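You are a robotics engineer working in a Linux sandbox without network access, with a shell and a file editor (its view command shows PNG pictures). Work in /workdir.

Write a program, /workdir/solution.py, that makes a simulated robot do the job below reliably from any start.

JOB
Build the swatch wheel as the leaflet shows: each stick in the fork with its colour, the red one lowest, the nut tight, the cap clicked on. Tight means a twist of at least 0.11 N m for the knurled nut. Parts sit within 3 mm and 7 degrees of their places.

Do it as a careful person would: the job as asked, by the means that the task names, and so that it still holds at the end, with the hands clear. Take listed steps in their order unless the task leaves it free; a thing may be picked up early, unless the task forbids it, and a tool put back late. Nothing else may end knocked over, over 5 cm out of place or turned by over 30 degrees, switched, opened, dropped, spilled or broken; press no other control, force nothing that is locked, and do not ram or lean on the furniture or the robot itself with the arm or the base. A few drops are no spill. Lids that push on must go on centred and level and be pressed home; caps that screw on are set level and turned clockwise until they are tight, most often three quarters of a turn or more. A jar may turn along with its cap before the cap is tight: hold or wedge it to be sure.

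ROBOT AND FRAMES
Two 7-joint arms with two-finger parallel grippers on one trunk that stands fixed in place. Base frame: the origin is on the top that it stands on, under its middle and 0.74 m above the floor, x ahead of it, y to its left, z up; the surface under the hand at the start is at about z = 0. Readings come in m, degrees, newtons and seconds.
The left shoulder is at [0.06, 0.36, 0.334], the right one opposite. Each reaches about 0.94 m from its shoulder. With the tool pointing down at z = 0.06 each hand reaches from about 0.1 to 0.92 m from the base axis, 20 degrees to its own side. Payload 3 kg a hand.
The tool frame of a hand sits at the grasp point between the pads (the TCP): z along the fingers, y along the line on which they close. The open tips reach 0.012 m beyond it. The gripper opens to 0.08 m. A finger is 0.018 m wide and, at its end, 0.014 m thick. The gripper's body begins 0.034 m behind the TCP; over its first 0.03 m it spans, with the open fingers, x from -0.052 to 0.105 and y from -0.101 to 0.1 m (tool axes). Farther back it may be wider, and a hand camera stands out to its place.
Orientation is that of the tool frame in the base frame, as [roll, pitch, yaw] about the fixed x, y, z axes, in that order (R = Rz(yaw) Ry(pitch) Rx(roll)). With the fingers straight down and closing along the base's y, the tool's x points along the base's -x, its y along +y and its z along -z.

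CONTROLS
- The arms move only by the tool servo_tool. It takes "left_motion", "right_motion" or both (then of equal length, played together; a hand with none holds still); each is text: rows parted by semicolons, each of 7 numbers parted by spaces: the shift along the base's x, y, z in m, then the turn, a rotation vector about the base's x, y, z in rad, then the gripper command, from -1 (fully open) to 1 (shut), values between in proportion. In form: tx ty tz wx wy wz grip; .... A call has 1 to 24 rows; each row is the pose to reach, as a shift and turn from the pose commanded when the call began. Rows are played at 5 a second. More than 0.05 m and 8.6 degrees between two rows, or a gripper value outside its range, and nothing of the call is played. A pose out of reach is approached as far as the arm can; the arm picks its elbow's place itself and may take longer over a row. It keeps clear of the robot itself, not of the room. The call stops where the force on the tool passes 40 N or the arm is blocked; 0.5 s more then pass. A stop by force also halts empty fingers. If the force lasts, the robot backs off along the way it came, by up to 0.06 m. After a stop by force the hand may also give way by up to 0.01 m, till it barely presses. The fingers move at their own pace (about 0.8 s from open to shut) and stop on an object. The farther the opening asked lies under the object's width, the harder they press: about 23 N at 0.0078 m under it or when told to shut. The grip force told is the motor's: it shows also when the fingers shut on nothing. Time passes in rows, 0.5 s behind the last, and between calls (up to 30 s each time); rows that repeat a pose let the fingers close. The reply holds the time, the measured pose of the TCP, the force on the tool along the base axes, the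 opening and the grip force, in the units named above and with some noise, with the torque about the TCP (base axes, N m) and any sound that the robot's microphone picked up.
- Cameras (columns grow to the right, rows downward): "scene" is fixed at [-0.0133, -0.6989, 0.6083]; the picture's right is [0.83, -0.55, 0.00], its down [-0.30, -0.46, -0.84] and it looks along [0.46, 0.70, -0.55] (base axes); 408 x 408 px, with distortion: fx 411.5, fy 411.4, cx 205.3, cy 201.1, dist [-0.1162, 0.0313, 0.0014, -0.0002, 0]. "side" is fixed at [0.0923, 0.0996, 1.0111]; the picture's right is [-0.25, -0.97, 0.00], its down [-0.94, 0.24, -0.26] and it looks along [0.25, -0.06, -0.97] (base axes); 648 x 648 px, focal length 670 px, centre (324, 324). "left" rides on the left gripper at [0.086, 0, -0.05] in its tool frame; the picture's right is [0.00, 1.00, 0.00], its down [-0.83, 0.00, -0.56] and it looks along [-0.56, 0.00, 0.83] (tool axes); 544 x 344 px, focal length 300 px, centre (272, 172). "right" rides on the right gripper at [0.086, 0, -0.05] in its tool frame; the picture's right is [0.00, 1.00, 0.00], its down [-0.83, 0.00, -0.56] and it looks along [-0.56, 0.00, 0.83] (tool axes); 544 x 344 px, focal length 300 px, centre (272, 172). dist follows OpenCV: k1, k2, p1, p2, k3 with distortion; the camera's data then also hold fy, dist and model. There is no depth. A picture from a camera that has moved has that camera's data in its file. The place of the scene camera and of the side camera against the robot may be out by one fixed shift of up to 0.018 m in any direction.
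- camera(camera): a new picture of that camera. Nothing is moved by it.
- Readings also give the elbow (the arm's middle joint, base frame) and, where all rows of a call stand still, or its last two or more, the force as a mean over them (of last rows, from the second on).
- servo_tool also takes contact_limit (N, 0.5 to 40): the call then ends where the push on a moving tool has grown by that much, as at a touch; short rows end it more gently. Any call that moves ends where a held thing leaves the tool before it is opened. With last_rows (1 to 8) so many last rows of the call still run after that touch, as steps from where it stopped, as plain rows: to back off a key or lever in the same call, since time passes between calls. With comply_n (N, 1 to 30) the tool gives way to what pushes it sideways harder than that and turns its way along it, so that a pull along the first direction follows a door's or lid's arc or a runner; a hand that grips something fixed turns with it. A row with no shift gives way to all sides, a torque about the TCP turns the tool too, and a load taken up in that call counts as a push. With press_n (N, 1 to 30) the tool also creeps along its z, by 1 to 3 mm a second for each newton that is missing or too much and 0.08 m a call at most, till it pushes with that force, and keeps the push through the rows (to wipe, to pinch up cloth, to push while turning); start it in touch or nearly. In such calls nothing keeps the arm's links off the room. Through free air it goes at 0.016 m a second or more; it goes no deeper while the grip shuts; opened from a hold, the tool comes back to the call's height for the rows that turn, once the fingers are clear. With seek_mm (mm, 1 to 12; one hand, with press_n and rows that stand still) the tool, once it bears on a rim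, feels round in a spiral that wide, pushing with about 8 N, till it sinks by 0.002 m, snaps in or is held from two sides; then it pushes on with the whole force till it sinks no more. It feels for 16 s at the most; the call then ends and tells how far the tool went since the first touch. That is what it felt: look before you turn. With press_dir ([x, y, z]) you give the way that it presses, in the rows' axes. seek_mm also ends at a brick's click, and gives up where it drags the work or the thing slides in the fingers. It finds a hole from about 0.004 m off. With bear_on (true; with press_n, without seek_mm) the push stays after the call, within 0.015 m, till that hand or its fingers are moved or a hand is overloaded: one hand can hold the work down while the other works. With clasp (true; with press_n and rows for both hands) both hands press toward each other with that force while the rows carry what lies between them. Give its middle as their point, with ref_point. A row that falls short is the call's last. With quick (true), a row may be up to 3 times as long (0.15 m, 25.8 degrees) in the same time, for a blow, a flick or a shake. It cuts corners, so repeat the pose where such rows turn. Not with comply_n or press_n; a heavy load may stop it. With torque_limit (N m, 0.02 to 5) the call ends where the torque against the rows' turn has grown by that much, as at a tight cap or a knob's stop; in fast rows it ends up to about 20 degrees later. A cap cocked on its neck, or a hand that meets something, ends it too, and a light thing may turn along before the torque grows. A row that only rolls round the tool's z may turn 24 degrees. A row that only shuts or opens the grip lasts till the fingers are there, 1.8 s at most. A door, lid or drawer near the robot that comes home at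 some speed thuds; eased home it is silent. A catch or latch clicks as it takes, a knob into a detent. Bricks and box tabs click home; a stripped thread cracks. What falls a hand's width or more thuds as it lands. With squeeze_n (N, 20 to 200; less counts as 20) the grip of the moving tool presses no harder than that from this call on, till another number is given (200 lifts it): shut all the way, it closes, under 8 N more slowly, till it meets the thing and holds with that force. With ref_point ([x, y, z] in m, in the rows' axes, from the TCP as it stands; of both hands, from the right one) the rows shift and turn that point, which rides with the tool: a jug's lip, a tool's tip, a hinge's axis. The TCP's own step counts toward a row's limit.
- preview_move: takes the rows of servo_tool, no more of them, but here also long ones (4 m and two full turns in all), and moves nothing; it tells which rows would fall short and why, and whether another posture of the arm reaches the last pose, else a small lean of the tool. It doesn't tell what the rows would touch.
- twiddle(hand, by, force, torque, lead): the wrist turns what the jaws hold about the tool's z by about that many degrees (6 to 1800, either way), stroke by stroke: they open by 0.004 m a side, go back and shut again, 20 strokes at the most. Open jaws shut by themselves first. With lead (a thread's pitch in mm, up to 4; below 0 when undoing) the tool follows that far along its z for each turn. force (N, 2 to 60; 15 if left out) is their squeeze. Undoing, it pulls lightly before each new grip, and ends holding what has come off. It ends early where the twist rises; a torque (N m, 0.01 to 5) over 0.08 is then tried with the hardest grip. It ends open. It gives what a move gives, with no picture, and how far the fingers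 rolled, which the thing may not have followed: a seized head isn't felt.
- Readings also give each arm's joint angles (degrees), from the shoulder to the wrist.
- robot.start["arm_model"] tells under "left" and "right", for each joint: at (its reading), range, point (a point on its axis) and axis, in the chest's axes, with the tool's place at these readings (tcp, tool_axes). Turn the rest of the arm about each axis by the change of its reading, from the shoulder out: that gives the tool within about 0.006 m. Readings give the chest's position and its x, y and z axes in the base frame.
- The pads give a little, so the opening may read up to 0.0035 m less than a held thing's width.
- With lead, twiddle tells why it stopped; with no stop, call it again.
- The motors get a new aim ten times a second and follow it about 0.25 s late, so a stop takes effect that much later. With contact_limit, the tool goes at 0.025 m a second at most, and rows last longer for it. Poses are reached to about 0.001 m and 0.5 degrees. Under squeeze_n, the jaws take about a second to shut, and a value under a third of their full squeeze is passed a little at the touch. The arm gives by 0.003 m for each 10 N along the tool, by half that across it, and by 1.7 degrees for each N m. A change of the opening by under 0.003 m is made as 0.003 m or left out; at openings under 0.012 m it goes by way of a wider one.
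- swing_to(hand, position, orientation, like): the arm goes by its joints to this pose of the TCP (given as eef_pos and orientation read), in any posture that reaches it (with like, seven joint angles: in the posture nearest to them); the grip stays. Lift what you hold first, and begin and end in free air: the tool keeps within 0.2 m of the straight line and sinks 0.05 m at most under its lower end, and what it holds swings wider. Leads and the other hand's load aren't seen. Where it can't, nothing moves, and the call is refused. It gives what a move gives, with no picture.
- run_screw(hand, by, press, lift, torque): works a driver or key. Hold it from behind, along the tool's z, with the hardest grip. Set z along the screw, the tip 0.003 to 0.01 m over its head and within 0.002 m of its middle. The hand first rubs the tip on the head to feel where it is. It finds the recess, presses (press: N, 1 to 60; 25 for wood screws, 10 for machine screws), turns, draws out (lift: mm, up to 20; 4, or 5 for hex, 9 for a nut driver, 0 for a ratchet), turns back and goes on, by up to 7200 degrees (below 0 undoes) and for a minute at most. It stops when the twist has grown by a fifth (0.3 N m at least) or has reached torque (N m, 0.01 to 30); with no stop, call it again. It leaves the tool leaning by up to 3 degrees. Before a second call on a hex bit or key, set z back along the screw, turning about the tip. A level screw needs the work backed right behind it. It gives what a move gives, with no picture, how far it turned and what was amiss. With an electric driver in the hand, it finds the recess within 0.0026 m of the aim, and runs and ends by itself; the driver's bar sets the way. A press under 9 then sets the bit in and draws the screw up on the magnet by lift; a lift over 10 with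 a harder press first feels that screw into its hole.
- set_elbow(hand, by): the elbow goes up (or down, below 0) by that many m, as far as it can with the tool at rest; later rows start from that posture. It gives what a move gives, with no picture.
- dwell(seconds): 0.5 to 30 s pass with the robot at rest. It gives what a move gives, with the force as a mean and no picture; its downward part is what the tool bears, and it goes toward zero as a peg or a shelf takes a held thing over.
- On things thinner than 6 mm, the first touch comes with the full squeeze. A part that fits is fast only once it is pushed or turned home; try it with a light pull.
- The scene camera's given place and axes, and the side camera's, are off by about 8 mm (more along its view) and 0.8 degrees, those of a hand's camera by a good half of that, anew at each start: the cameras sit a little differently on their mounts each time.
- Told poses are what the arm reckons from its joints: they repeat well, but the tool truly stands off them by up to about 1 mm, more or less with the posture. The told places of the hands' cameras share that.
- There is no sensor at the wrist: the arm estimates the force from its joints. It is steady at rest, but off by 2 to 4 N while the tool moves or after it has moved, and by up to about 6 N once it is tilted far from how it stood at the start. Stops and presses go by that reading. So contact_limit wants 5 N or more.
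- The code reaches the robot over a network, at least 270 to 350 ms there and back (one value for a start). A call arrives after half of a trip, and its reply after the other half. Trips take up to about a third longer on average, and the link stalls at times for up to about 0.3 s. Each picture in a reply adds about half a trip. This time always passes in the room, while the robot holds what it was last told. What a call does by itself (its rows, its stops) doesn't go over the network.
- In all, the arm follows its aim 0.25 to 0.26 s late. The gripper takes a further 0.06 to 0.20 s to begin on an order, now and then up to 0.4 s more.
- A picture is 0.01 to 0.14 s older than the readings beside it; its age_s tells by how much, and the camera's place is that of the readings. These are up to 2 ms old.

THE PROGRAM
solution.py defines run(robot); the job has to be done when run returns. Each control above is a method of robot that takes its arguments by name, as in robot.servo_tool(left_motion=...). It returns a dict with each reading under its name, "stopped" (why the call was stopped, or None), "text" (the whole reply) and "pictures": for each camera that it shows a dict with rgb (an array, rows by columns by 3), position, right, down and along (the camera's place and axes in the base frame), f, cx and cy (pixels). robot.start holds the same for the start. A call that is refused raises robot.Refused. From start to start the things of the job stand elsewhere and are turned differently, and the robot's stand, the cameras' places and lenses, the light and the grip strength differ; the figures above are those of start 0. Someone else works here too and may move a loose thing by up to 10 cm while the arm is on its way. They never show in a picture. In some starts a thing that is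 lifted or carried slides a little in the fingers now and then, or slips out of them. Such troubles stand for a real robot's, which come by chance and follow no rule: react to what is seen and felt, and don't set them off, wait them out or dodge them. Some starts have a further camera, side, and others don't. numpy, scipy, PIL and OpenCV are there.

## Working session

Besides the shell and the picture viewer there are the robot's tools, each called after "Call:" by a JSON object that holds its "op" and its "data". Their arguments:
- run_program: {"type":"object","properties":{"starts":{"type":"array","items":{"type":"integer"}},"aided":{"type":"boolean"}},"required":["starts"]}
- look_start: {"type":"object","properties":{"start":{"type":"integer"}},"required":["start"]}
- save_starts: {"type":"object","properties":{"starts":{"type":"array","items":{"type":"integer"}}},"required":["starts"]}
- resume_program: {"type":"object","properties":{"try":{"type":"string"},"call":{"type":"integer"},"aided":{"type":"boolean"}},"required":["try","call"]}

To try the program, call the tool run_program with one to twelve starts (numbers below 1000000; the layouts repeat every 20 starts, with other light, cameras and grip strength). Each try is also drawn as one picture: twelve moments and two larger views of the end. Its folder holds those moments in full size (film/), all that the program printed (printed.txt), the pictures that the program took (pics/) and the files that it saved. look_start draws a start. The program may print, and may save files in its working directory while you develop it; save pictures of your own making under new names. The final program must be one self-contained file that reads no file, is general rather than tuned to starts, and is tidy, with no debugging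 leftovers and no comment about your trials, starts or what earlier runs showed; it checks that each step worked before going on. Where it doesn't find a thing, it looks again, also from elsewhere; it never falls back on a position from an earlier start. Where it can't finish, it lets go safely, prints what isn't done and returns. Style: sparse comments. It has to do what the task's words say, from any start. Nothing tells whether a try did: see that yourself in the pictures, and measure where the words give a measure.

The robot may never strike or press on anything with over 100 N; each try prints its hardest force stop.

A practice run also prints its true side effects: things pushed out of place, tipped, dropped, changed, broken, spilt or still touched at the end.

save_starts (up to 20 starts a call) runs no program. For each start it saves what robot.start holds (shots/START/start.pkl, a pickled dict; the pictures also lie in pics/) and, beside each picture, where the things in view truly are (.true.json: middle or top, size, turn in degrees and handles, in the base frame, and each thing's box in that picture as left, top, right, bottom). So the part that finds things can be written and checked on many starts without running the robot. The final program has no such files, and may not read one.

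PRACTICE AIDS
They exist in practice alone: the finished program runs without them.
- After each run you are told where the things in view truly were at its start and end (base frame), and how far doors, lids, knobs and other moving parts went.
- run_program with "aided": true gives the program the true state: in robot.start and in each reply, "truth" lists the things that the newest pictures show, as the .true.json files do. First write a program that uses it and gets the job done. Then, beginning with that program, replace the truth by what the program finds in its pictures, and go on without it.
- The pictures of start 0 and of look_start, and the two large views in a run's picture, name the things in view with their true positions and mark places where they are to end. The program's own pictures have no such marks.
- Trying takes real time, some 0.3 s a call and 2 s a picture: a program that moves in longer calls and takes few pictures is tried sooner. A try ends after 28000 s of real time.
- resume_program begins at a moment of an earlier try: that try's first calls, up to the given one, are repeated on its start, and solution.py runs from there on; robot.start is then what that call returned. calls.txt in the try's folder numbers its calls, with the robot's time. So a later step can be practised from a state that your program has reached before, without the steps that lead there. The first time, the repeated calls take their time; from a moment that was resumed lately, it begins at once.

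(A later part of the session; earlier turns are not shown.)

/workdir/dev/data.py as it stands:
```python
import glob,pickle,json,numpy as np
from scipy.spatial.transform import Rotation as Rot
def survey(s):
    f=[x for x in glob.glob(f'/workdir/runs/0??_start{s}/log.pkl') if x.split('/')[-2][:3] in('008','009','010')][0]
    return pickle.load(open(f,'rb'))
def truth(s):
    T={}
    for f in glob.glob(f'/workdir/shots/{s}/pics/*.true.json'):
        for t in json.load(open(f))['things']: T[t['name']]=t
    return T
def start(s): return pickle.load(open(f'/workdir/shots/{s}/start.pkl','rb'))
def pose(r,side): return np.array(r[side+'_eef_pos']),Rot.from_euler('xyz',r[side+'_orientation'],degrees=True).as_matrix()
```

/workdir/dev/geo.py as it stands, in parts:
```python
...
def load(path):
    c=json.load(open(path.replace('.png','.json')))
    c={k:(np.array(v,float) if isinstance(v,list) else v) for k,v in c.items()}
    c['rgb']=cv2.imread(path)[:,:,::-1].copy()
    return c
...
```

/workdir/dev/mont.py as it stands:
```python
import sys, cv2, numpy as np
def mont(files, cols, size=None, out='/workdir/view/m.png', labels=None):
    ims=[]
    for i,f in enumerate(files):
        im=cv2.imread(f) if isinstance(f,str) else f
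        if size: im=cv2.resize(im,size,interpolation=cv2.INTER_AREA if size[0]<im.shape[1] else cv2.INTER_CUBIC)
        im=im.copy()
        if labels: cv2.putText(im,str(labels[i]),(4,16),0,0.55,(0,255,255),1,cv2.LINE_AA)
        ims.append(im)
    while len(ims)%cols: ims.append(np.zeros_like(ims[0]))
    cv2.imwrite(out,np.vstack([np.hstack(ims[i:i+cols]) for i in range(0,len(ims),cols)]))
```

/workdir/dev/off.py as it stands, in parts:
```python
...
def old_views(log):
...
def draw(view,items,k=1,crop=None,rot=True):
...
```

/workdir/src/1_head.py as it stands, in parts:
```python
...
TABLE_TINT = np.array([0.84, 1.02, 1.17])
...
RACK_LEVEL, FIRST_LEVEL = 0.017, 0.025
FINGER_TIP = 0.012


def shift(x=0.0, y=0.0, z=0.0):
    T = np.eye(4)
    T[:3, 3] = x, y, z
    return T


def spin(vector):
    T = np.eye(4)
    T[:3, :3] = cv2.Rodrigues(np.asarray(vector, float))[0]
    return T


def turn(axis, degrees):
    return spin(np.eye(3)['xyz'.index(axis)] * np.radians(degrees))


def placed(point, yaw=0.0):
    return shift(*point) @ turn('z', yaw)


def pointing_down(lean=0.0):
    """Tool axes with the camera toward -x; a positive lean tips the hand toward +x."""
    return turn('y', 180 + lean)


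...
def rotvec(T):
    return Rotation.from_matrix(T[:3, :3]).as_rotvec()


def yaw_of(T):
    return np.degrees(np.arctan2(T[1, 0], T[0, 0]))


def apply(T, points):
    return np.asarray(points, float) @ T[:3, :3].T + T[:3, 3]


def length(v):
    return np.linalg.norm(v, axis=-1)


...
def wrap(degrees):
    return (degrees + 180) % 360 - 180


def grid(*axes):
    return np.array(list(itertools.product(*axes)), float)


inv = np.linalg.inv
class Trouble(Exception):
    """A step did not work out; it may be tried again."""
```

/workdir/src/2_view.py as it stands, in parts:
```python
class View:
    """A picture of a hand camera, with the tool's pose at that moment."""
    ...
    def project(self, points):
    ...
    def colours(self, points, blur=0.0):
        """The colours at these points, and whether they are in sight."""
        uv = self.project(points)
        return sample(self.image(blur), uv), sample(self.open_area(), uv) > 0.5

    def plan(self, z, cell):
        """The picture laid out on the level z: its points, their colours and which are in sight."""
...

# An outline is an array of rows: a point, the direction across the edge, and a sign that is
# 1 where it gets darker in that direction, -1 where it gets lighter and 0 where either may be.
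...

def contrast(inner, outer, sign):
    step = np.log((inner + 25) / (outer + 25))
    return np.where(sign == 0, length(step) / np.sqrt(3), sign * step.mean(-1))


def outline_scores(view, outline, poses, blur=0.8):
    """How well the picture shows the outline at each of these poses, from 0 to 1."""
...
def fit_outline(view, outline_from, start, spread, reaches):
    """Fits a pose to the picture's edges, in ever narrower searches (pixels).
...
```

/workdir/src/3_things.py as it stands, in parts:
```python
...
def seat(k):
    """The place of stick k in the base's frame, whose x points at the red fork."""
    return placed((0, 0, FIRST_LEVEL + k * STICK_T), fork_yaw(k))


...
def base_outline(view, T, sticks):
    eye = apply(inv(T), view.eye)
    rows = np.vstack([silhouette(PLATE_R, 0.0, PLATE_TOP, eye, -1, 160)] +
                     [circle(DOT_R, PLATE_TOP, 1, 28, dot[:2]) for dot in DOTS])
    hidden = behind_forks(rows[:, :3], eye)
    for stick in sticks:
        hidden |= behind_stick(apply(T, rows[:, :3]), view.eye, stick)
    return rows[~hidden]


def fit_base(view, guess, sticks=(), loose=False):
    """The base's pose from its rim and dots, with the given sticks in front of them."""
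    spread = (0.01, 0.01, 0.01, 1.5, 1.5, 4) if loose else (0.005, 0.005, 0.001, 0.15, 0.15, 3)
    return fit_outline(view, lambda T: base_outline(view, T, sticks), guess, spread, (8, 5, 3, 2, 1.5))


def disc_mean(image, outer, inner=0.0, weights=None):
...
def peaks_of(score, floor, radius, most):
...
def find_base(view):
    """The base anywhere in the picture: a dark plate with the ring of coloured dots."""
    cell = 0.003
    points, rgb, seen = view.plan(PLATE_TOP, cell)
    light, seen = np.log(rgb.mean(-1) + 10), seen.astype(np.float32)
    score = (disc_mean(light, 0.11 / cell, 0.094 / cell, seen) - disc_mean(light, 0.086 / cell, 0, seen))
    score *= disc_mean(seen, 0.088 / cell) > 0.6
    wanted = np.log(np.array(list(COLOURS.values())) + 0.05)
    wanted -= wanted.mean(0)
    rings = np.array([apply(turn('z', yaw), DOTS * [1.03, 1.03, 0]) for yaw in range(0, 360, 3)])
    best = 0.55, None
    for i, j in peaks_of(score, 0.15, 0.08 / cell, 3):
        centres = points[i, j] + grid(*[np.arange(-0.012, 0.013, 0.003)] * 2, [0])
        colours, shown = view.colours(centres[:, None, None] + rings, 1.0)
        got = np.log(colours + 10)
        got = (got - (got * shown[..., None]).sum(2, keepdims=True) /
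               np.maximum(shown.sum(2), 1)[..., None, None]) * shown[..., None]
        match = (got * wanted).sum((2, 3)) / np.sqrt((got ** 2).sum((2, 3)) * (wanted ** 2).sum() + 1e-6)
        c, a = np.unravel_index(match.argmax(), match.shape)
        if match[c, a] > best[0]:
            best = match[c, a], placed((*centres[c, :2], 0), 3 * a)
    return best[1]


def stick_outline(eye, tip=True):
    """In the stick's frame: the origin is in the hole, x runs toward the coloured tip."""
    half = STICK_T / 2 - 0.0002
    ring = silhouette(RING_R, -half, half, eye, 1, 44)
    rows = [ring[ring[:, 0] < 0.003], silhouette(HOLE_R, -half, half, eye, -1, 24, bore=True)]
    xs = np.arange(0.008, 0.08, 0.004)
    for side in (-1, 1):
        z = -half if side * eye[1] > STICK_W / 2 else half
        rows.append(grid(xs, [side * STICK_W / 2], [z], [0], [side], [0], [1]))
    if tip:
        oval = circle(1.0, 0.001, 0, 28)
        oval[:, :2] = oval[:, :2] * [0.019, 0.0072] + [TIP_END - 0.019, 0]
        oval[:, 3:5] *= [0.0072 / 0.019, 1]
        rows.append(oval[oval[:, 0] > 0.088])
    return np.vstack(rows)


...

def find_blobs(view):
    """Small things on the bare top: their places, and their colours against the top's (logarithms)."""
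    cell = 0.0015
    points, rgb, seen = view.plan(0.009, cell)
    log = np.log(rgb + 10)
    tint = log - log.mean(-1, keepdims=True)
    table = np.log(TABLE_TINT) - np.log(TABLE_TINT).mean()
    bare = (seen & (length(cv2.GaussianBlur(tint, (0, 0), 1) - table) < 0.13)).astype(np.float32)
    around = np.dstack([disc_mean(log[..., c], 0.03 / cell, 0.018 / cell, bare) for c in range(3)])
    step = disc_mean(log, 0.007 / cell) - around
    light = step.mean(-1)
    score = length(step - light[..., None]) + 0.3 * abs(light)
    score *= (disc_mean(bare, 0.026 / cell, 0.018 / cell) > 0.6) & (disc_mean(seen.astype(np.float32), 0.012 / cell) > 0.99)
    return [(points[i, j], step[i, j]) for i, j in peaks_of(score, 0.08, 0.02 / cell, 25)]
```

View /workdir/view/a.png

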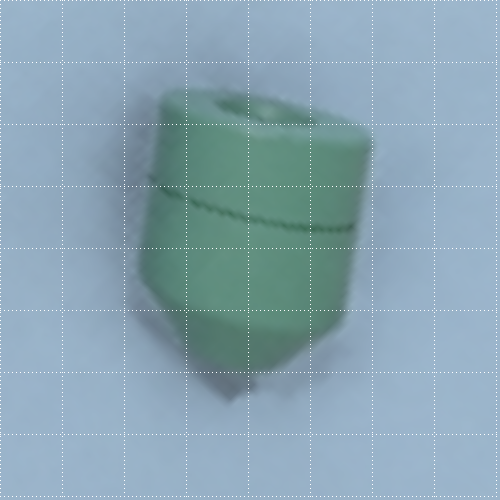

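```bash
cd /workdir; python3 - <<'E'
s=open('src/2_view.py').read()
a=s.index("# An outline is"); b=s.index("def contrast(")
s=s[:a]+'''# An outline is an array of rows: a point, the edge's direction (anticlockwise as seen), and a
# sign that is 1 where the inside is lighter, -1 where it is darker and 0 where either may be.
def circle(radius, z, sign=0, count=40, centre=(0, 0)):
    a = (np.arange(count) + 0.5) * 2 * np.pi / count
    c, s, zero = np.cos(a), np.sin(a), np.zeros(count)
    return np.c_[centre[0] + radius * c, centre[1] + radius * s, zero + z, -s, c, zero, zero + sign]


def rim(radius, low, high, eye, sign=0, count=40, bore=False):
    """The edge of a flat disc, or of a bore in it, as it shows against what lies behind."""
    rows = circle(radius, high, sign, count)
    facing = ((eye - rows[:, :3])[:, :2] * rows[:, :2]).sum(1) > 0
    rows[facing != bore, 2] = low
    return rows


def silhouette(profile, eye, count=60):
    """The outline of a convex turned body, given by (radius, z) pairs."""
    P = np.vstack([circle(r, z, count=48)[:, :3] for r, z in profile])
    back = eye / length(eye)
    u = np.cross((0.3, 0.5, 0.01), back)
    flat = (P - eye) @ np.c_[u, np.cross(back, u)] / ((eye - P) @ back)[:, None]
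    hull = cv2.convexHull((flat * 1e3).astype(np.float32), returnPoints=False)[:, 0]
    steps, spans = (np.roll(a[hull], -1, 0) - a[hull] for a in (P, flat))
    run = np.r_[0, np.cumsum(length(spans))]
    at = (np.arange(count) + 0.5) * run[-1] / count
    i = np.searchsorted(run, at) - 1
    part = ((at - run[i]) / (run[i + 1] - run[i]))[:, None]
    return np.c_[P[hull][i] + part * steps[i], steps[i] / length(steps[i])[:, None], np.zeros(count)]


def image_edges(view, T, outline):
    """Pixels and outward unit normals of an outline in the picture."""
    uv = view.project(apply(T, outline[:, :3]))
    along = view.project(apply(T, outline[:, :3] + 1e-4 * outline[:, 3:6])) - uv
    return uv, along[:, ::-1] * [-1, 1] / np.maximum(length(along), 1e-9)[:, None]


'''+s[b:]
open('src/2_view.py','w').write(s)
s=open('src/3_things.py').read()
s=s.replace("silhouette(","rim(")
s=s.replace("[z], [0], [side], [0], [1]))","[z], [-side], [0], [0], [1]))").replace("oval[:, 3:5] *= [0.0072 / 0.019, 1]","oval[:, 4] *= 0.0072 / 0.019")
s=s.replace('''            best = match[c, a], placed((*centres[c, :2], 0), 3 * a)
    return best[1]''','''            best = match[c, a], placed((*centres[c, :2], 0), 3 * a)
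    if best[1] is None:
        return None
    base, share = fit_base(view, best[1], loose=True)
    return base if share > 0.6 else None''')
a=s.index("def find_blobs")
s=s[:a]+'''def part_outline(kind, eye):
    """In the part's frame: the origin is in the middle of its underside, z runs along its bore."""
    radius, height, bore = PARTS[kind]
    if kind == 'cap':
        return silhouette([(radius, 0), (radius, CAP_BARREL), (CAP_POINT_R, height)], eye)
    top = circle(radius - 0.0003, height, count=48)
    facing = ((eye - top[:, :3])[:, :2] * top[:, :2]).sum(1) > 0.002 * radius
    return np.vstack([silhouette([(radius, 0.0003), (radius, height - 0.0003)], eye),
                      top[facing], circle(bore, height, count=24)])


def fit_part(view, kind, guess, spread, reaches=(4, 3, 2, 1.5)):
    return fit_outline(view, lambda T: part_outline(kind, apply(inv(T), view.eye)), guess, spread, reaches)


def middle_of(kind, T):
    return apply(T, (0, 0, PARTS[kind][1] / 2))


def lying(kind, point, yaw):
    """The pose of a part on its side, with its top toward yaw."""
    radius, height, _ = PARTS[kind]
    return placed((point[0], point[1], radius), yaw) @ turn('y', 90) @ shift(z=-height / 2)


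def is_upright(T):
    return T[2, 2] > 0.8


def find_blobs(view):
    """Small things alone on the top: their places, and the logarithm of their colour against it."""
    cell = 0.0015
    points, rgb, seen = view.plan(0.009, cell)
    log = np.log(rgb + 5)
    soft = cv2.GaussianBlur(log, (0, 0), 1.2)
    ring = np.array([np.roll(soft, (round(i), round(j)), (0, 1)) for i, j in circle(0.022 / cell, 0, count=12)[:, :2]])
    around = np.median(ring, 0)
    uneven = np.sort(length(ring - around), 0)[7]
    tint = around - np.log(TABLE_TINT)
    step = disc_mean(log, 0.007 / cell) - around
    light = step.mean(-1)
    score = length(step - light[..., None]) + 0.3 * abs(light)
    score *= ((uneven < 0.3) & (tint.std(-1) < 0.075) & (tint.mean(-1) > np.median(log[seen]) - 0.75) &
              (disc_mean(seen.astype(np.float32), 0.013 / cell) > 0.99))
    return [(points[i, j], step[i, j]) for i, j in peaks_of(score, 0.08, 0.02 / cell, 25)]


def kinds_by_colour(step):
    red, yellow, light = step[0] - step[1], step[1] - step[2], step.mean()
    if red < -0.1:
        return ['cap'] if yellow > 0.1 and light < -0.1 else []
    if red > 0.3 and abs(yellow) < 0.17:
        return ['washer']
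    if red > 0.2 and yellow > 0.3:
        return ['nut']
    if 0.04 < red < 0.3 and 0.02 < yellow < 0.6:
        return ['collar', 'nut'] if light > 0 else ['collar'] if yellow < 0.25 else []
    return []


def locate_part(view, kind, point):
    """The best pose for this part near a point, and the share of its outline that was met."""
    pixel = length(view.eye - point) / view.focal[0]
    offsets = grid(*[np.arange(-4, 5) * 0.0015] * 2, [0])
    stances = [shift(point[0], point[1])]
    if kind == 'cap':
        stances += [lying(kind, point, yaw) for yaw in range(0, 360, 12)]
    trials = []
    for stance in stances:
        poses = np.repeat(stance[None], len(offsets), 0)
        poses[:, :3, 3] += offsets
        outline = part_outline(kind, apply(inv(stance), view.eye))
        scores = outline_scores(view, outline, poses, max(0.8, 0.0006 / pixel))
        trials.append((scores.max(), poses[scores.argmax()]))
    guess = max(trials, key=lambda t: t[0])[1]
    spread = (0.002, 0.002, 0.0004, 0.1, 0.1, 0.1) if is_upright(guess) else (0.0004, 0.002, 0.002, 8, 0.2, 0.1)
    return fit_part(view, kind, guess, spread, np.maximum(np.array([0.0018, 0.0012, 0.0008, 0]) / pixel, 1.5))


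def find_parts(view, is_free):
    """Small parts in the picture, where is_free(point) holds: (share met, kind, pose)."""
    found = []
    for point, step in find_blobs(view):
        fits = [locate_part(view, kind, point) + (kind,) for kind in kinds_by_colour(step) if is_free(point)]
        if fits:
            T, share, kind = max(fits, key=lambda f: f[1])
            found.append((share, kind, T))
    return found


def find_leaflet(views, base):
    """The middle of the leaflet's lower edge, with x pointing to its back."""
    across, back = np.arange(-0.55, 0.55, 0.004), np.arange(0.08, 0.4, 0.002)
    best = 0.0, None
    for yaw in range(-36, 37, 2):
        frame = placed(base[:3, 3], yaw)
        points = apply(frame, grid(back, across, [0.0])).reshape(len(back), len(across), 3)
        total, count = 0, 1e-3
        for view in views:
            rgb, seen = view.colours(points, 0.8)
            log = np.log(rgb + 10)
            paper = np.clip((log[..., 0] - log[..., 2] + 0.17) / 0.15, -1, 1)
            paper[log[..., 0] - log[..., 2] > 0.25] = -0.5
            total, count = total + paper * seen, count + seen
        paper = (total / count).astype(np.float32)
        band = cv2.blur(paper, (1, 5))
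        edge = np.minimum(np.roll(band, -3, 0), -np.roll(band, 3, 0))
        score = cv2.blur(edge, (int(LEAFLET_W / 0.004), 1), borderType=cv2.BORDER_CONSTANT)[5:-5]
        i, j = np.unravel_index(score.argmax(), score.shape)
        if score[i, j] > best[0]:
            best = score[i, j], frame @ shift(back[i + 5], across[j], -base[2, 3])
    return best


'''
open('src/3_things.py','w').write(s)
s=open('src/1_head.py').read()
s=s.replace("FINGER_TIP = 0.012\n","""PARTS = {'collar': (0.0095, 0.012, 0.004), 'washer': (0.0135, 0.008, 0.0035),  # radius, height, bore
         'nut': (0.013, 0.012, 0.003), 'cap': (0.0085, 0.022, 0.0025)}
CAP_BARREL, CAP_POINT_R = 0.0155, 0.003
LEAFLET_W, LEAFLET_DEPTH, LEAFLET_H = 0.43, 0.14, 0.28
FINGER_TIP = 0.012
""")
open('src/1_head.py','w').write(s)
E
cat > dev/t2.py <<'E'
from off import *
ims=[]; labs=[]; W={}; lv=[]
for s in range(20):
    V=old_views(survey(s)); T=truth(s); got={}
    bs=[find_base(v) for v in (V[2],V[4])]
    for v,b in zip((V[2],V[4]),bs):   # crude height calibration
        v.arm.mount=inv(v.tool)@shift(z=-b[2,3])@v.camera
    base=find_base(V[4])
    tips=np.array([apply(placed(t['centre'],t['yaw']),(x,0,0))[:2] for n,t in T.items() if 'stick' in n for x in np.arange(-.06,.07,.01)])
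    free=lambda p: length(p[:2]-base[:2,3])>0.097 and length(tips-p[:2]).min()>0.022
    t0=time.time(); bad=[]
    for vi,v in enumerate(V):
        for sh,k,P in find_parts(v,free):
            p=middle_of(k,P)
            tr=[t for n,t in T.items() if k in n]
            if k=='cap' or length(p[:2]-np.array(tr[0]['centre'][:2]))<0.025: got.setdefault(k,[]).append((sh,p[:2],P))
            else:
                bad.append(round(sh,2))
                if sh>0.6: ims.append(draw(v,[],2,(p,(64,64)))); labs.append('%d%s'%(s,k[:2]))
    sc,leaf=find_leaflet(V,base)
    print(s,{k:[int(100*g[0]) for g in v] for k,v in got.items()},'bad',sorted(bad)[-3:],'leaf %.2f'%sc,(leaf[:2,3]-base[:2,3]),round(yaw_of(leaf)),'%.1f'%(time.time()-t0))
    W[s]=dict(base=base,leaf=leaf,cap=max(got['cap'],key=lambda g:g[0])[2] if 'cap' in got else None)
    lv.append(cv2.resize(draw(V[4 if base[1,3]<0.05 else 2],[(apply(leaf,grid([0,-.002],np.arange(-.215,.215,.001),[0])),(0,0,255))]),(272,172)))
pickle.dump(W,open('/workdir/dev/world.pkl','wb'))
mont(lv,5,None,'/workdir/view/b.png')
if ims: mont(ims[:100],20,None,'/workdir/view/a.png',labs)
E
cd dev && python3 t2.py
```

```text
0 {'washer': [87, 85, 83], 'collar': [66], 'nut': [78, 72, 77, 77], 'cap': [80, 55, 62, 71, 65, 79]} bad [0.75, 0.8, 0.81] leaf 0.34 [ 0.19 -0.  ] 2 5.3
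1 {'washer': [48, 88, 85, 56, 58], 'nut': [77, 83], 'cap': [70, 38, 65], 'collar': [65]} bad [0.68, 0.71, 0.77] leaf 0.54 [ 0.2  -0.16] 16 4.8
2 {'nut': [79, 76, 73, 72], 'collar': [89, 68, 46], 'washer': [91, 87, 54], 'cap': [83]} bad [0.68, 0.73, 0.75] leaf 0.39 [ 0.13 -0.11] 2 4.8
3 {'washer': [85, 74, 77], 'nut': [84, 46, 65], 'cap': [48, 68, 69, 48, 62], 'collar': [62, 82]} bad [0.71, 0.71, 0.73] leaf 0.42 [ 0.13 -0.07] 2 5.5
4 {'nut': [78, 80, 85, 74, 87, 78], 'washer': [60, 87, 73, 78], 'cap': [96, 46, 98], 'collar': [68]} bad [0.68, 0.7, 0.7] leaf 0.36 [0.17 0.03] 0 4.9
5 {'washer': [83, 84, 85, 84], 'collar': [74, 56, 59], 'nut': [53, 78, 65, 67], 'cap': [87, 88]} bad [0.68, 0.69, 0.75] leaf 0.43 [0.21 0.01] 8 5.0
6 {'collar': [70, 88], 'nut': [83, 73, 78], 'cap': [67, 86, 91], 'washer': [73, 22, 77, 86, 80, 85]} bad [0.64, 0.67, 0.77] leaf 0.47 [ 0.19 -0.06] 4 5.1
7 {'cap': [71, 67, 50, 75], 'washer': [57, 95, 85, 87, 82], 'collar': [82, 89], 'nut': [81, 89]} bad [0.72, 0.73, 0.74] leaf 0.49 [0.17 0.12] -14 5.2
8 {'washer': [71, 49, 84], 'nut': [83, 83, 82], 'cap': [86, 71, 74, 73, 76], 'collar': [64]} bad [0.64, 0.67, 0.73] leaf 0.27 [0.19 0.08] 18 5.0
9 {'washer': [53, 79, 81], 'nut': [85, 85], 'cap': [61, 56, 76, 51], 'collar': [64, 71]} bad [0.66, 0.72, 0.76] leaf 0.37 [0.2  0.05] 0 4.9
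10 {'nut': [81, 75, 36, 80, 91, 84], 'cap': [61, 56, 85, 83, 91], 'washer': [71, 82, 67, 72], 'collar': [62, 91]} bad [0.71, 0.72, 0.77] leaf 0.37 [ 0.21 -0.04] -6 5.6
11 {'washer': [87, 75, 81], 'collar': [63, 82, 80], 'nut': [76], 'cap': [81, 72, 71, 85]} bad [0.65, 0.71, 0.77] leaf 0.39 [0.2 0. ] -4 5.0
12 {'collar': [55, 85, 78], 'washer': [92, 71, 80, 83, 85], 'cap': [85, 87, 74, 63], 'nut': [81, 79, 82, 72]} bad [0.7, 0.73, 0.82] leaf 0.35 [0.21 0.11] 6 5.6
13 {'washer': [93, 73, 70], 'collar': [81, 74], 'nut': [83, 80, 85], 'cap': [61, 50, 81, 43]} bad [0.69, 0.73, 0.78] leaf 0.35 [ 0.22 -0.03] 10 6.1
14 {'washer': [87, 68], 'collar': [81, 67, 77], 'nut': [81, 88, 93], 'cap': [75, 58, 75, 66]} bad [0.55, 0.63, 0.64] leaf 0.45 [0.2  0.01] -8 5.9
15 {'collar': [79, 74], 'nut': [64, 87, 83], 'cap': [58, 50], 'washer': [70, 89]} bad [0.65, 0.66, 0.67] leaf 0.40 [0.13 0.03] 0 5.8
16 {'washer': [93, 93, 65, 57], 'nut': [62, 76, 83], 'cap': [66, 71, 63, 73], 'collar': [61, 81]} bad [0.68, 0.76, 0.77] leaf 0.44 [ 0.19 -0.02] 18 5.6
17 {'cap': [62, 68, 78, 51, 78, 65], 'washer': [62, 84, 78], 'collar': [50, 58], 'nut': [81, 85]} bad [0.6, 0.63, 0.7] leaf 0.48 [ 0.2  -0.02] 4 5.8
18 {'nut': [78, 60, 88, 71], 'washer': [80, 88, 75], 'collar': [83, 65, 75, 75], 'cap': [70, 71, 63]} bad [0.69, 0.69, 0.74] leaf 0.45 [ 0.2  -0.09] -6 4.8
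19 {'cap': [60, 62, 58, 64, 86, 66], 'washer': [73, 86, 88, 78]} bad [0.62, 0.72, 0.78] leaf 0.34 [0.23 0.11] 2 5.7
```

View /workdir/view/a.png

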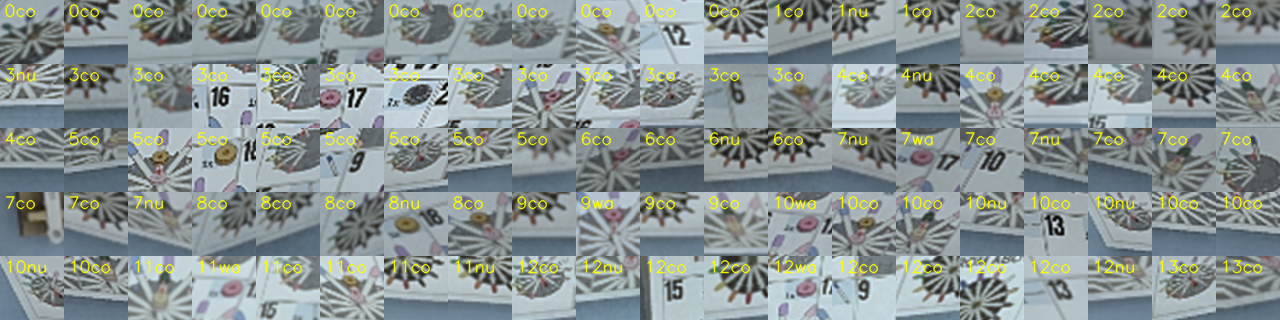

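View /workdir/view/b.png

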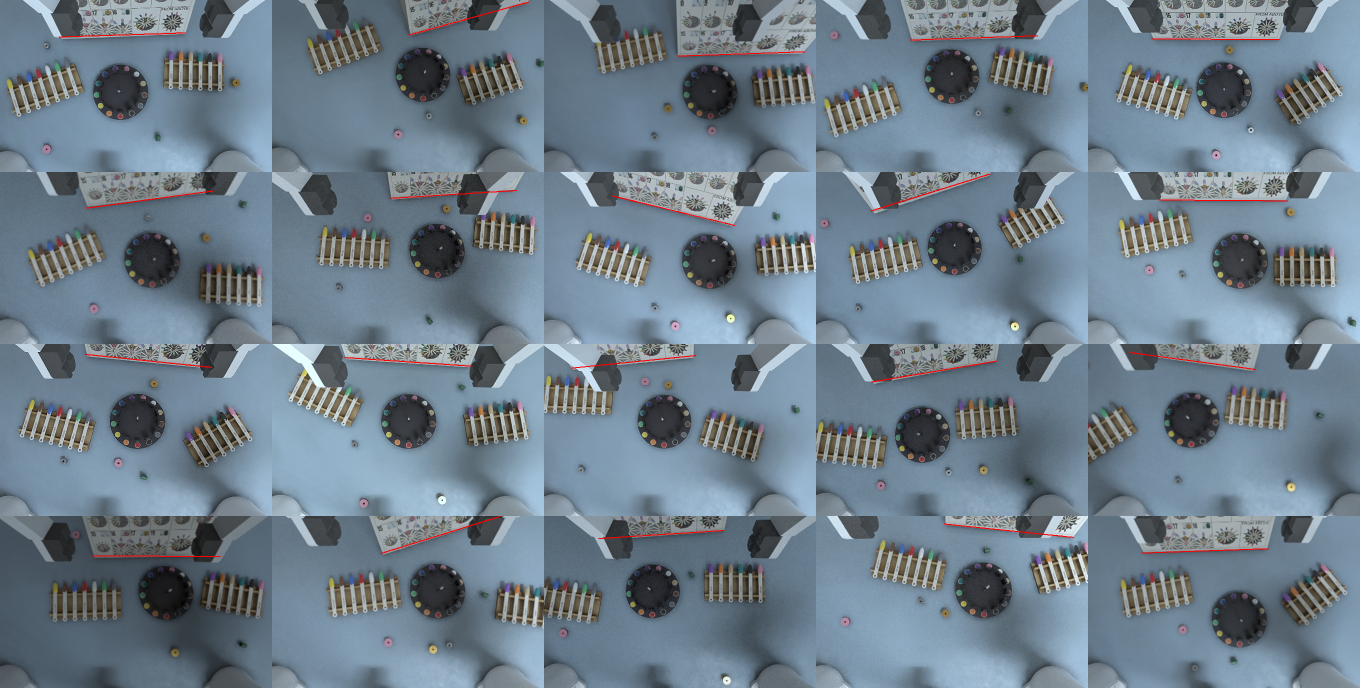

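```bash
cd /workdir; cat > src/4_arm.py <<'E'
class Arm:
    """One arm: its readings, its kinematics, its moves and its camera."""

    def __init__(self, robot, side):
        self.robot, self.side = robot, side
        self.outward = 1 if side == 'left' else -1
        model, chest = robot.start['arm_model'][side], np.array(robot.start['chest position'])
        self.zero, self.limits = np.array(model['at'], float), np.array(model['range'], float)
        self.pivots, self.axes = model['point'] + chest, np.array(model['axis'], float)
        self.axes /= length(self.axes)[:, None]
        self.rest = shift(*(model['tcp'] + chest))
        self.rest[:3, :3] = Rotation.from_matrix(np.transpose(model['tool_axes'])).as_matrix()
        self.shoulder = self.pivots[0]
        self.read(robot.start)
        self.aim, self.opening = self.pose.copy(), 0.08
        picture = robot.start['pictures'][side]
        camera = shift(*picture['position'])
        camera[:3, :3] = Rotation.from_matrix(np.c_[picture['right'], picture['down'], picture['along']]).as_matrix()
        self.mount = inv(self.pose) @ camera
        self.gains, self.finger_margin = np.ones(3, np.float32), 60
        self.load = None

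    def read(self, reply):
        key = self.side + '_'
        self.pose = shift(*reply[key + 'eef_pos'])
        self.pose[:3, :3] = Rotation.from_euler('xyz', reply[key + 'orientation'], degrees=True).as_matrix()
        self.joints = np.array(reply[key + 'joint angles'], float)
        self.width, self.force = reply[key + 'gripper_width'], np.array(reply[key + 'contact_force'])
        self.reply = reply
        dbg(' ', self.side[0], self.pose[:3, 3] * 1e3, 'w', self.width, 'F', self.force, 'q', self.joints, reply.get('stopped') or '')
        return reply

    def forward(self, joints):
        T, pivots, axes = np.eye(4), [], []
        for axis, point, angle in zip(self.axes, self.pivots, np.radians(joints - self.zero)):
            pivots.append(T[:3, :3] @ point + T[:3, 3])
            axes.append(T[:3, :3] @ axis)
            S = spin(axis * angle)
            S[:3, 3] = point - S[:3, :3] @ point
            T = T @ S
        return T @ self.rest, np.array(pivots), np.array(axes)

    def solve(self, T, joints):
        """The easiest posture for T near these joints, and its strain; None if T is out of reach."""
        low, high = self.limits.T
        room = np.array([20, 15, 20, 9, 20, 18, 16])
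        ease = np.array([0, 0, 1 / 50, 0, 1 / 80, 0, 0])
        q = np.clip(joints, low + 2, high - 2)
        for _ in range(40):
            now, pivots, axes = self.forward(q)
            miss = np.r_[(T[:3, 3] - now[:3, 3]) * 5000, cv2.Rodrigues(T[:3, :3] @ now[:3, :3].T)[0][:, 0] * 1500]
            J = np.radians(np.c_[np.cross(axes, now[:3, 3] - pivots) * 5000, axes * 1500].T)
            excess = (q - np.clip(q, low + room, high - room)) / room * 2.5
            firm = (excess != 0) / room * 2.5
            step = np.linalg.solve(J.T @ J + np.diag(ease ** 2 + firm ** 2 + 2e-4),
                                   J.T @ miss - ease ** 2 * q - firm * excess)
            q = q + step / max(1, abs(step).max() / 20)
            if abs(step).max() < 0.05:
                break
        if length(miss) > 5 or (q < low + 2.5).any() or (q > high - 2.5).any():
            return None
        return q, float(((ease * q) ** 2).sum() + (excess ** 2).sum())

    def postures(self, T):
        """Elbow-up postures for T, the easiest first."""
        wrist = apply(T, (0, 0, -0.2)) - self.shoulder
        seed = np.array([np.degrees(np.arctan2(wrist[1], wrist[0])) * self.axes[0, 2], 0, 0, 130, 0, 50, 0])
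        now, _, axes = self.forward(seed)
        heading = T[:3, 0] - T[2, 0] * T[:3, 2] / T[2, 2] if abs(T[2, 2]) > 0.3 else T[:3, 0]
        roll = (np.degrees(np.arctan2(heading[1], heading[0])) - yaw_of(now)) * np.sign(axes[6, 2])
        middle = self.limits[6].mean()
        roll = middle + wrap(roll - middle)
        found = []
        for swivel, laps in itertools.product((0, -50, 50), (0, -np.sign(roll - middle))):
            if abs(roll + 360 * laps - middle) < 225 and not (found and found[0][1] < 0.5):
                result = self.solve(T, seed + [-swivel, 0, swivel, 0, 0, 0, roll + 360 * laps])
                if result and all(abs(result[0] - q).max() > 10 for q, _ in found):
                    found.append(result)
        return sorted(found, key=lambda f: f[1])

    def body(self, joints, opening):
        """Spheres (centre, radius) that outline the arm from the elbow on, and what it holds."""
        T, pivots, _ = self.forward(joints)
        w = opening / 2
        hand = [grid((-0.009, 0.009), (-w - 0.014, -w, w, w + 0.014), [FINGER_TIP]),
                grid((-0.011, 0.011), (-w - 0.024, w + 0.024), [-0.015]),
                grid((-0.018, 0, 0.018), np.linspace(-0.1, 0.1, 15), [-0.035]),
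                grid((-0.03, 0.03), np.linspace(-0.1, 0.1, 5), (-0.06, -0.1)),
                grid([-0.052], (-0.02, 0, 0.02), (-0.043, -0.083)),
                grid([0.09], (-0.02, 0, 0.02), [-0.046]), grid([0.105], (-0.02, 0, 0.02), [-0.068]),
                grid((0.05, 0.072), (-0.02, 0.02), [-0.06])]
        hand = apply(T, np.vstack(hand + ([] if self.load is None else [self.load])))
        wrist = apply(T, grid([0], [0], (-0.13, -0.2, -0.25)))
        return np.vstack([np.c_[hand, np.zeros(len(hand))], np.c_[wrist, np.full(3, 0.052)],
                          np.c_[np.linspace(pivots[3], pivots[5], 5), np.full(5, 0.07)]])

    def move(self, T=None, opening=None, step=0.04, rest=1, **options):
        """A straight move. Gives the reason if it was stopped."""
        T = self.aim if T is None else T
        self.opening = self.opening if opening is None else opening
        grip = 1 - self.opening / 0.04
        while True:
            way, roll = T[:3, 3] - self.aim[:3, 3], rotvec(T @ inv(self.aim))
            count = int(max(1, np.ceil(length(way) / step), np.ceil(np.degrees(length(roll)) / 8)))
            parts = [k / count for k in range(1, min(count, 24 - rest) + 1)]
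            rows = [np.r_[way * f, roll * f, grip] for f in parts + parts[-1:] * rest]
            motion = '; '.join(' '.join('%.6f' % v for v in row) for row in rows)
            stopped = self.read(self.robot.servo_tool(**{self.side + '_motion': motion}, **options))['stopped']
            self.aim[:3, :3] = spin(rows[-1][3:6])[:3, :3] @ self.aim[:3, :3]
            self.aim[:3, 3] += rows[-1][:3]
            if stopped or 'press_n' in options or length(self.aim[:3, 3] - self.pose[:3, 3]) > 0.004:
                self.aim = self.pose.copy()
                return stopped or (None if 'press_n' in options else 'fell short')
            if parts[-1] == 1:
                return None

    def swing(self, T, joints):
        angles = Rotation.from_matrix(T[:3, :3]).as_euler('xyz', degrees=True)
        stopped = self.read(self.robot.swing_to(hand=self.side, position=T[:3, 3].tolist(),
                                                orientation=angles.tolist(), like=joints.tolist()))['stopped']
        self.aim = (self.pose if stopped else T).copy()
        return stopped

    def look(self):
        view = View(self.robot.camera(camera=self.side)['pictures'][self.side], self)
        dbg_view(view)
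        return view


class Room:
    """What the arms have to keep clear of."""

    def __init__(self, arms):
        self.arms = arms
        self.base, self.leaflet, self.racks, self.parts, self.stack = None, None, [], {}, 0

    def leaflet_gap(self, P):
        if self.leaflet is None:
            return np.maximum(P[:, 2] - LEAFLET_H - 0.02, 0.38 - P[:, 0])
        x, y, z = apply(inv(self.leaflet), P).T
        face = (z * LEAFLET_DEPTH - x * LEAFLET_H) / np.hypot(LEAFLET_H, LEAFLET_DEPTH)
        return np.max([face, abs(y) - LEAFLET_W / 2 - 0.005, z - LEAFLET_H - 0.01], 0)

    def wheel_gap(self, P):
        x, y, z = apply(inv(self.base), P).T
        r = np.hypot(x, y)
        level = FIRST_LEVEL + np.round(-np.degrees(np.arctan2(y, x)) / FORK_STEP) % 13 * STICK_T
        gaps = [np.maximum(r - PLATE_R - 0.003, z - PLATE_TOP - 0.003), np.maximum(r - 0.072, z - level - 0.0095),
                np.maximum(r - 0.011, z - PIN_TOP - 0.005)]
        for k in range(self.stack):
            x, y, z = apply(inv(self.base @ seat(k)), P).T
            gaps.append(np.max([abs(x - 0.055) - 0.067, abs(y) - 0.012, z - 0.007], 0))
        return np.min(gaps, 0)

    def clearance(self, arm, joints, opening, skip=()):
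        """The least room left round the arm, beyond the margins; skip names what it may touch."""
        spheres = arm.body(joints, opening)
        P, radius = spheres[:, :3], spheres[:, 3]
        x, y, z = P.T
        reach = [T[:2, 3] for T in self.racks + list(self.parts.values())] + [(0, 0)]
        walls = np.maximum((0.74, 0.62), np.max(reach, 0) + (0.1, 0.16))
        gaps = [z - 0.001, self.leaflet_gap(P) - 0.01, walls[0] - x, walls[1] - y,
                np.max([x - 0.085, abs(y) - 0.03, z - 0.125], 0) - 0.01,
                np.hypot(x + 0.01 + 0.18 * np.clip(z - 0.11, 0, 1), y) - 0.06]
        for other in self.arms:
            gaps.append(np.maximum(length(P[:, :2] - other.shoulder[:2]) - np.interp(z, (0.2, 0.26), (0.09, 0.115)),
                                   z - 0.42) + 0.06 * (other is arm) * (radius > 0.06))
            if other is not arm:
                others = other.body(other.joints, other.opening)
                gaps.append((length(P[:, None] - others[:, :3]) - others[:, 3]).min(1) - 0.04)
        if self.base is not None and 'wheel' not in skip:
            gaps.append(self.wheel_gap(P))
        if 'racks' not in skip:
            for slot in self.racks:
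                a, b, _ = apply(inv(slot), P).T
                gaps.append(np.max([abs(a - 0.055) - 0.066, abs(b) - 0.024, z - 0.024], 0))
        for kind, T in self.parts.items():
            if kind not in skip:
                middle = middle_of(kind, T)
                gaps.append(np.maximum(length(P[:, :2] - middle[:2]) - 0.018, z - 2 * middle[2] - 0.003))
        return float((np.min(gaps, 0) - radius).min())

    def reach(self, arm, poses, opening, skip=()):
        """The posture for the first of these poses from which all of them are in reach and clear.

        Gives it with its cost, or None.
        """
        best = None
        for first, _ in arm.postures(poses[0]):
            q, cost = first, 0.0
            for i, T in enumerate(poses):
                result = arm.solve(T, q)
                room = result and self.clearance(arm, result[0], opening, skip if i else ())
                if not result or room < 0:
                    break
                q, cost = result[0], max(cost, result[1])
            else:
                if best is None or cost < best[1]:
                    best = first, cost
        return best

    def path_is_clear(self, arm, start, end):
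        ends = [arm.forward(q)[0][:3, 3] for q in (start, end)]
        least = min(0, self.clearance(arm, start, arm.opening)) - 0.001
        for f in np.linspace(0, 1, int(abs(end - start).max() / 5) + 4)[1:-1]:
            q = start + f * (end - start)
            p = arm.forward(q)[0][:3, 3]
            if (self.clearance(arm, q, arm.opening) < least or p[2] < min(ends[0][2], ends[1][2]) - 0.02 or
                    length(p - ends[0] - f * (ends[1] - ends[0])) > 0.12):
                return False
        return True

    def routes(self, arm, T, end):
        """Ways to the posture end, each a list of (pose, posture), the most direct first."""
        start = arm.joints
        if self.path_is_clear(arm, start, end):
            yield [(T, end)]
        here = arm.forward(start)[0]
        for stops, (rise, inward) in itertools.product(
                ([0.5], [0.25, 0.5, 0.75], [0, 0.33, 0.67, 1]),
                ((0.02, 0), (0.07, 0), (0.07, 0.5), (0.14, 0), (0.14, 0.5), (0.22, 0.3), (0.22, 0.8))):
            route, q = [], start
            for f in stops:
                guess = start + f * (end - start)
                via = arm.forward(guess)[0]
                p = here[:3, 3] + f * (T[:3, 3] - here[:3, 3]) + (0, 0, rise)
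                via[:3, 3] = p + inward * np.sin(np.pi * f) * (np.array([0.36, 0.05 * arm.outward, p[2]]) - p)
                result = arm.solve(via, guess)
                if not result or not self.path_is_clear(arm, q, result[0]):
                    break
                q = result[0]
                route.append((via, q))
            else:
                if self.path_is_clear(arm, q, end):
                    yield route + [(T, end)]

    def travel(self, arm, T, joints):
        """Brings the tool through free air to T, in that posture."""
        for _ in range(3):
            for route in self.routes(arm, T, joints):
                before = arm.joints
                try:
                    for via, q in route:
                        stopped = arm.swing(via, q)
                        if stopped:
                            raise Trouble('the %s arm was stopped on its way: %s' % (arm.side, stopped))
                    return
                except arm.robot.Refused as refusal:
                    dbg('refused', refusal)
                    if arm.joints is not before:
                        break
        raise Trouble('the %s arm finds no clear way' % arm.side)


E
cat > dev/t4.py <<'E'
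from off import *
dbg=lambda *a:None
W=pickle.load(open('/workdir/dev/world.pkl','rb'))
for s in range(20):
    t0=time.time()
    rb=types.SimpleNamespace(start=start(s)); arms=[Arm(rb,'left'),Arm(rb,'right')]; room=Room(arms); T=truth(s)
    for a in arms: a.joints=a.postures(placed((0.3,0.44*a.outward,0.33),-45*a.outward)@pointing_down())[0][0]
    room.base=placed((*W[s]['base'][:2,3],0),180); room.leaflet=W[s]['leaf']
    S={n.split()[0]:placed((*t['centre'][:2],.017),t['yaw'])@shift(-.0555) for n,t in T.items() if 'stick' in n}
    room.racks=list(S.values()); out=[]
    for k,c in enumerate(ORDER):
        room.stack=k; res=[]
        for a in arms:
            for lean in (0,10,20,30):
                G=shift(.04)@pointing_down(lean)@shift(z=-.008)
                g=S[c]@G; p=room.base@seat(k)@G
                r1=room.reach(a,[shift(z=.1)@g,g],.021,('racks',))
                r2=r1 and room.reach(a,[shift(z=.1-.002*k)@p,shift(z=.003)@p],.012,('wheel',))
                if r2: res.append((max(r1[1],r2[1])+lean*.08,a.side[0],lean,max(r1[1],r2[1])))
                if res and min(res)[0]<.5: break
        b=min(res) if res else None
        out.append('%s:%s'%(c[:3],'NONE' if not b else '%s%d/%.1f'%b[1:]) if not b or b[0]>.6 else b[1])
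    print(s,' '.join(out),'%.1fs'%(time.time()-t0))
E
cd dev; python3 t4.py
```

```text
Traceback (most recent call last):
  File "/workdir/dev/t4.py", line 6, in <module>
    rb=types.SimpleNamespace(start=start(s)); arms=[Arm(rb,'left'),Arm(rb,'right')]; room=Room(arms); T=truth(s)
                                                    ~~~^^^^^^^^^^^
  File "/workdir/src/4_arm.py", line 14, in __init__
    self.read(robot.start)
    ~~~~~~~~~^^^^^^^^^^^^^
  File "/workdir/src/4_arm.py", line 30, in read
    dbg(' ', self.side[0], self.pose[:3, 3] * 1e3, 'w', self.width, 'F', self.force, 'q', self.joints, reply.get('stopped') or '')
    ^^^
NameError: name 'dbg' is not defined
```

```bash
cd /workdir/dev; sed -i 's/^for f in sorted(glob.glob(.\/workdir\/src/dbg=dbg_view=lambda *a,**k:None\n&/' off.py; python3 t4.py
```

```text
0 r l yel:l30/4.8 r tea:r10/0.0 r l pin:l10/0.0 r l bro:l30/0.1 r l 0.9s
1 l l l r tea:l10/0.1 l l pin:r10/0.1 l bei:l10/0.0 l l bla:r10/0.9 0.8s
2 l ora:l20/0.3 l gre:NONE tea:r20/0.1 l pur:r30/0.0 pin:r20/0.1 l bei:r20/1.2 l gre:NONE bla:r20/3.8 1.2s
3 r l yel:NONE r tea:r10/0.0 blu:r20/0.0 l pin:r20/0.1 r l bro:NONE r bla:l10/0.1 1.1s
4 r ora:l10/0.1 r r tea:l20/0.7 r pur:l10/0.0 pin:l20/0.1 r bei:l10/0.0 bro:l20/0.0 r bla:l20/0.2 1.4s
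5 r ora:NONE r r tea:r30/6.2 r pur:l20/0.1 pin:r30/5.9 r bei:r30/6.2 bro:r10/1.5 l bla:r30/6.0 1.1s
6 l l r r r r l r r r l l bla:r0/1.1 0.6s
7 red:l10/0.1 ora:r20/1.2 r r tea:r20/0.0 r pur:l20/0.1 pin:r10/0.6 r bei:r20/0.8 bro:l10/0.5 l bla:r20/3.6 1.5s
8 r r yel:r10/0.1 r r r r r r l bro:l20/0.4 r r 0.9s
9 l l r r tea:r30/0.1 r l pin:r30/0.1 r bei:l10/0.0 l l bla:r30/3.9 0.8s
10 r ora:l10/0.1 yel:r10/0.1 r tea:l20/0.5 r l pin:l20/0.1 r bei:l10/0.0 bro:l10/0.1 r bla:l20/0.2 1.2s
11 l l l r tea:r20/0.0 r l pin:r10/0.3 l bei:l10/0.0 l l bla:r10/0.8 0.9s
12 l l l r tea:l10/0.2 l l pin:l30/0.1 l l l l l 0.6s
13 red:r20/0.7 r yel:l30/8.4 r r blu:r30/0.1 l l r l bro:l30/0.5 r l 0.8s
14 red:l20/2.2 r yel:l20/2.9 gre:l20/1.5 r blu:l20/0.8 r l whi:l20/0.1 l bro:l30/0.2 gre:l10/0.7 r 1.4s
15 l ora:l10/0.0 r r tea:r20/0.0 r l pin:r20/0.1 l bei:r10/1.1 bro:l10/0.1 l bla:r10/3.9 1.1s
16 l ora:r20/1.1 r r tea:r20/0.4 r pur:r20/0.6 pin:r20/0.1 l bei:r20/0.7 l gre:NONE bla:r20/3.5 1.1s
17 red:r20/0.6 l yel:l10/1.8 r r blu:l20/0.2 l l whi:r10/0.1 l bro:l20/0.1 r l 0.9s
18 l r l r r l l r l r l l bla:r0/0.6 0.7s
19 l ora:l10/0.1 r r tea:r20/0.1 r pur:l10/0.0 pin:r0/0.8 l bei:l20/0.1 bro:l20/0.1 l bla:l30/0.3 1.3s
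```

```bash
cd /workdir/dev; cat > t5.py <<'E'
from off import *
W=pickle.load(open('/workdir/dev/world.pkl','rb'))
for s,c in ((2,'green'),(2,'grey'),(3,'yellow'),(3,'brown'),(5,'orange'),(16,'grey'),(13,'yellow'),(5,'teal'),(2,'black')):
    rb=types.SimpleNamespace(start=start(s)); arms=[Arm(rb,'left'),Arm(rb,'right')]; room=Room(arms); T=truth(s)
    for a in arms: a.joints=a.postures(placed((0.3,0.44*a.outward,0.33),-45*a.outward)@pointing_down())[0][0]
    room.base=placed((*W[s]['base'][:2,3],0),180); room.leaflet=W[s]['leaf']
    S={n.split()[0]:placed((*t['centre'][:2],.017),t['yaw'])@shift(-.0555) for n,t in T.items() if 'stick' in n}
    room.racks=list(S.values()); k=room.stack=ORDER.index(c)
    print(s,c,'base',room.base[:2,3],'stick',apply(S[c],(.04,0,0))[:2],round(yaw_of(S[c])))
    for a in arms:
        line=a.side[0]
        for lean in (0,15,30):
            G=shift(.04)@pointing_down(lean)@shift(z=-.008)
            g=S[c]@G; p=room.base@seat(k)@G; line+=' | %d'%lean
            for P,w,sk in ((shift(z=.1)@g,.021,()),(g,.021,('racks',)),(shift(z=.1-.002*k)@p,.012,()),(p,.012,('wheel',))):
                r=a.postures(P)
                line+=' --' if not r else ' %.1f(%d)'%(r[0][1],room.clearance(a,r[0][0],w,sk)*1e3)
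        print('  ',line)
E
python3 t5.py
```

```text
2 green base [ 0.32 -0.15] stick [0.46 0.05] 12
   l | 0 0.0(4) 0.0(-20) 0.2(37) 0.1(25) | 15 0.0(-12) 0.0(-18) 0.6(37) 0.1(23) | 30 0.1(-13) 0.1(-19) 0.6(35) 1.2(22)
   r | 0 0.0(4) 0.0(-20) 0.0(37) 0.0(25) | 15 0.0(-12) 0.0(-18) 0.1(37) 0.1(23) | 30 0.0(-13) 0.0(-19) 0.1(35) 0.1(22)
2 grey base [ 0.32 -0.15] stick [0.47 0.02] 12
   l | 0 0.0(-1) 0.0(-45) 0.0(38) 0.0(41) | 15 0.0(-19) 0.0(-46) 0.0(21) 0.0(39) | 30 0.1(-37) 0.1(-47) 0.1(-16) 0.1(8)
   r | 0 0.0(-1) 0.0(-45) 4.4(38) 2.2(41) | 15 0.0(-19) 0.0(-46) -- 2.9(39) | 30 0.0(-37) 0.0(-47) 3.8(8) 5.2(8)
3 yellow base [ 0.36 -0.05] stick [0.22 0.33] 20
   l | 0 -- -- 0.0(37) 0.0(23) | 15 -- -- 0.0(37) 0.0(21) | 30 6.3(-71) 3.5(8) 0.5(35) --
   r | 0 0.0(-55) 0.0(-13) 0.0(38) 0.0(24) | 15 0.0(-55) 0.0(-20) 0.1(37) 0.2(21) | 30 0.1(-48) 0.1(8) 0.2(35) 0.3(20)
3 brown base [ 0.36 -0.05] stick [0.23 0.3 ] 20
   l | 0 -- 13.7(11) 0.0(38) 0.0(39) | 15 -- -- 0.0(37) 0.0(37) | 30 4.8(-75) 2.5(8) 0.0(35) 0.0(36)
   r | 0 0.0(-36) 0.0(11) 3.6(38) 0.6(39) | 15 0.0(-32) 0.0(4) 0.3(37) 0.6(37) | 30 0.1(-25) 0.1(8) 1.3(35) 2.0(36)
5 orange base [ 0.33 -0.1 ] stick [ 0.23 -0.31] -4
   l | 0 0.0(-43) 0.0(-14) 0.0(37) 0.0(21) | 15 0.0(-28) 0.0(4) 0.1(37) 0.2(19) | 30 0.1(-4) 0.1(8) 1.1(35) 0.6(1)
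   r | 0 -- -- 0.0(38) 0.0(21) | 15 -- -- 0.2(37) 0.7(19) | 30 4.5(-73) 2.6(8) 0.5(35) 0.9(18)
16 grey base [ 0.37 -0.15] stick [ 0.36 -0.01] 8
   l | 0 0.0(72) 0.0(-6) 0.0(37) 0.0(41) | 15 0.1(70) 0.1(-6) 0.0(37) 0.0(39) | 30 0.1(62) 0.1(-6) 0.1(-13) 0.1(27)
   r | 0 0.0(72) 0.0(-6) 0.6(38) 0.1(41) | 15 0.0(70) 0.0(-6) 2.9(37) 3.1(39) | 30 0.1(62) 0.1(-6) 2.3(35) 3.2(38)
13 yellow base [0.32 0.04] stick [0.28 0.39] -7
   l | 0 -- -- 0.0(38) 0.0(23) | 15 5.9(-118) 2.9(9) 2.2(37) 0.6(21) | 30 0.3(62) 0.0(8) 5.4(35) --
   r | 0 0.0(-78) 0.0(-45) 0.0(37) 0.0(23) | 15 0.0(-63) 0.0(0) 0.1(37) 0.1(21) | 30 0.1(-9) -- 0.1(35) 0.1(20)
5 teal base [ 0.33 -0.1 ] stick [ 0.22 -0.37] -4
   l | 0 0.0(-80) 0.0(-30) 1.3(37) 0.4(27) | 15 0.0(-70) 0.0(-31) 0.2(37) 0.2(25) | 30 0.1(-48) 0.1(8) 0.7(35) 0.9(24)
   r | 0 -- -- 0.0(37) 0.0(27) | 15 -- -- 0.0(37) 0.0(25) | 30 5.6(7) 3.0(8) 0.0(35) 0.0(24)
2 black base [ 0.32 -0.15] stick [ 0.33 -0.44] 5
   l | 0 -- -- 0.0(38) 0.0(43) | 15 -- -- 0.1(37) 0.1(41) | 30 -- -- 0.2(3) 0.2(3)
   r | 0 6.3(67) 0.9(12) 4.5(38) 2.4(43) | 15 0.7(62) 0.1(9) -- 3.0(41) | 30 0.0(70) 0.0(8) 4.1(3) 6.5(3)
```

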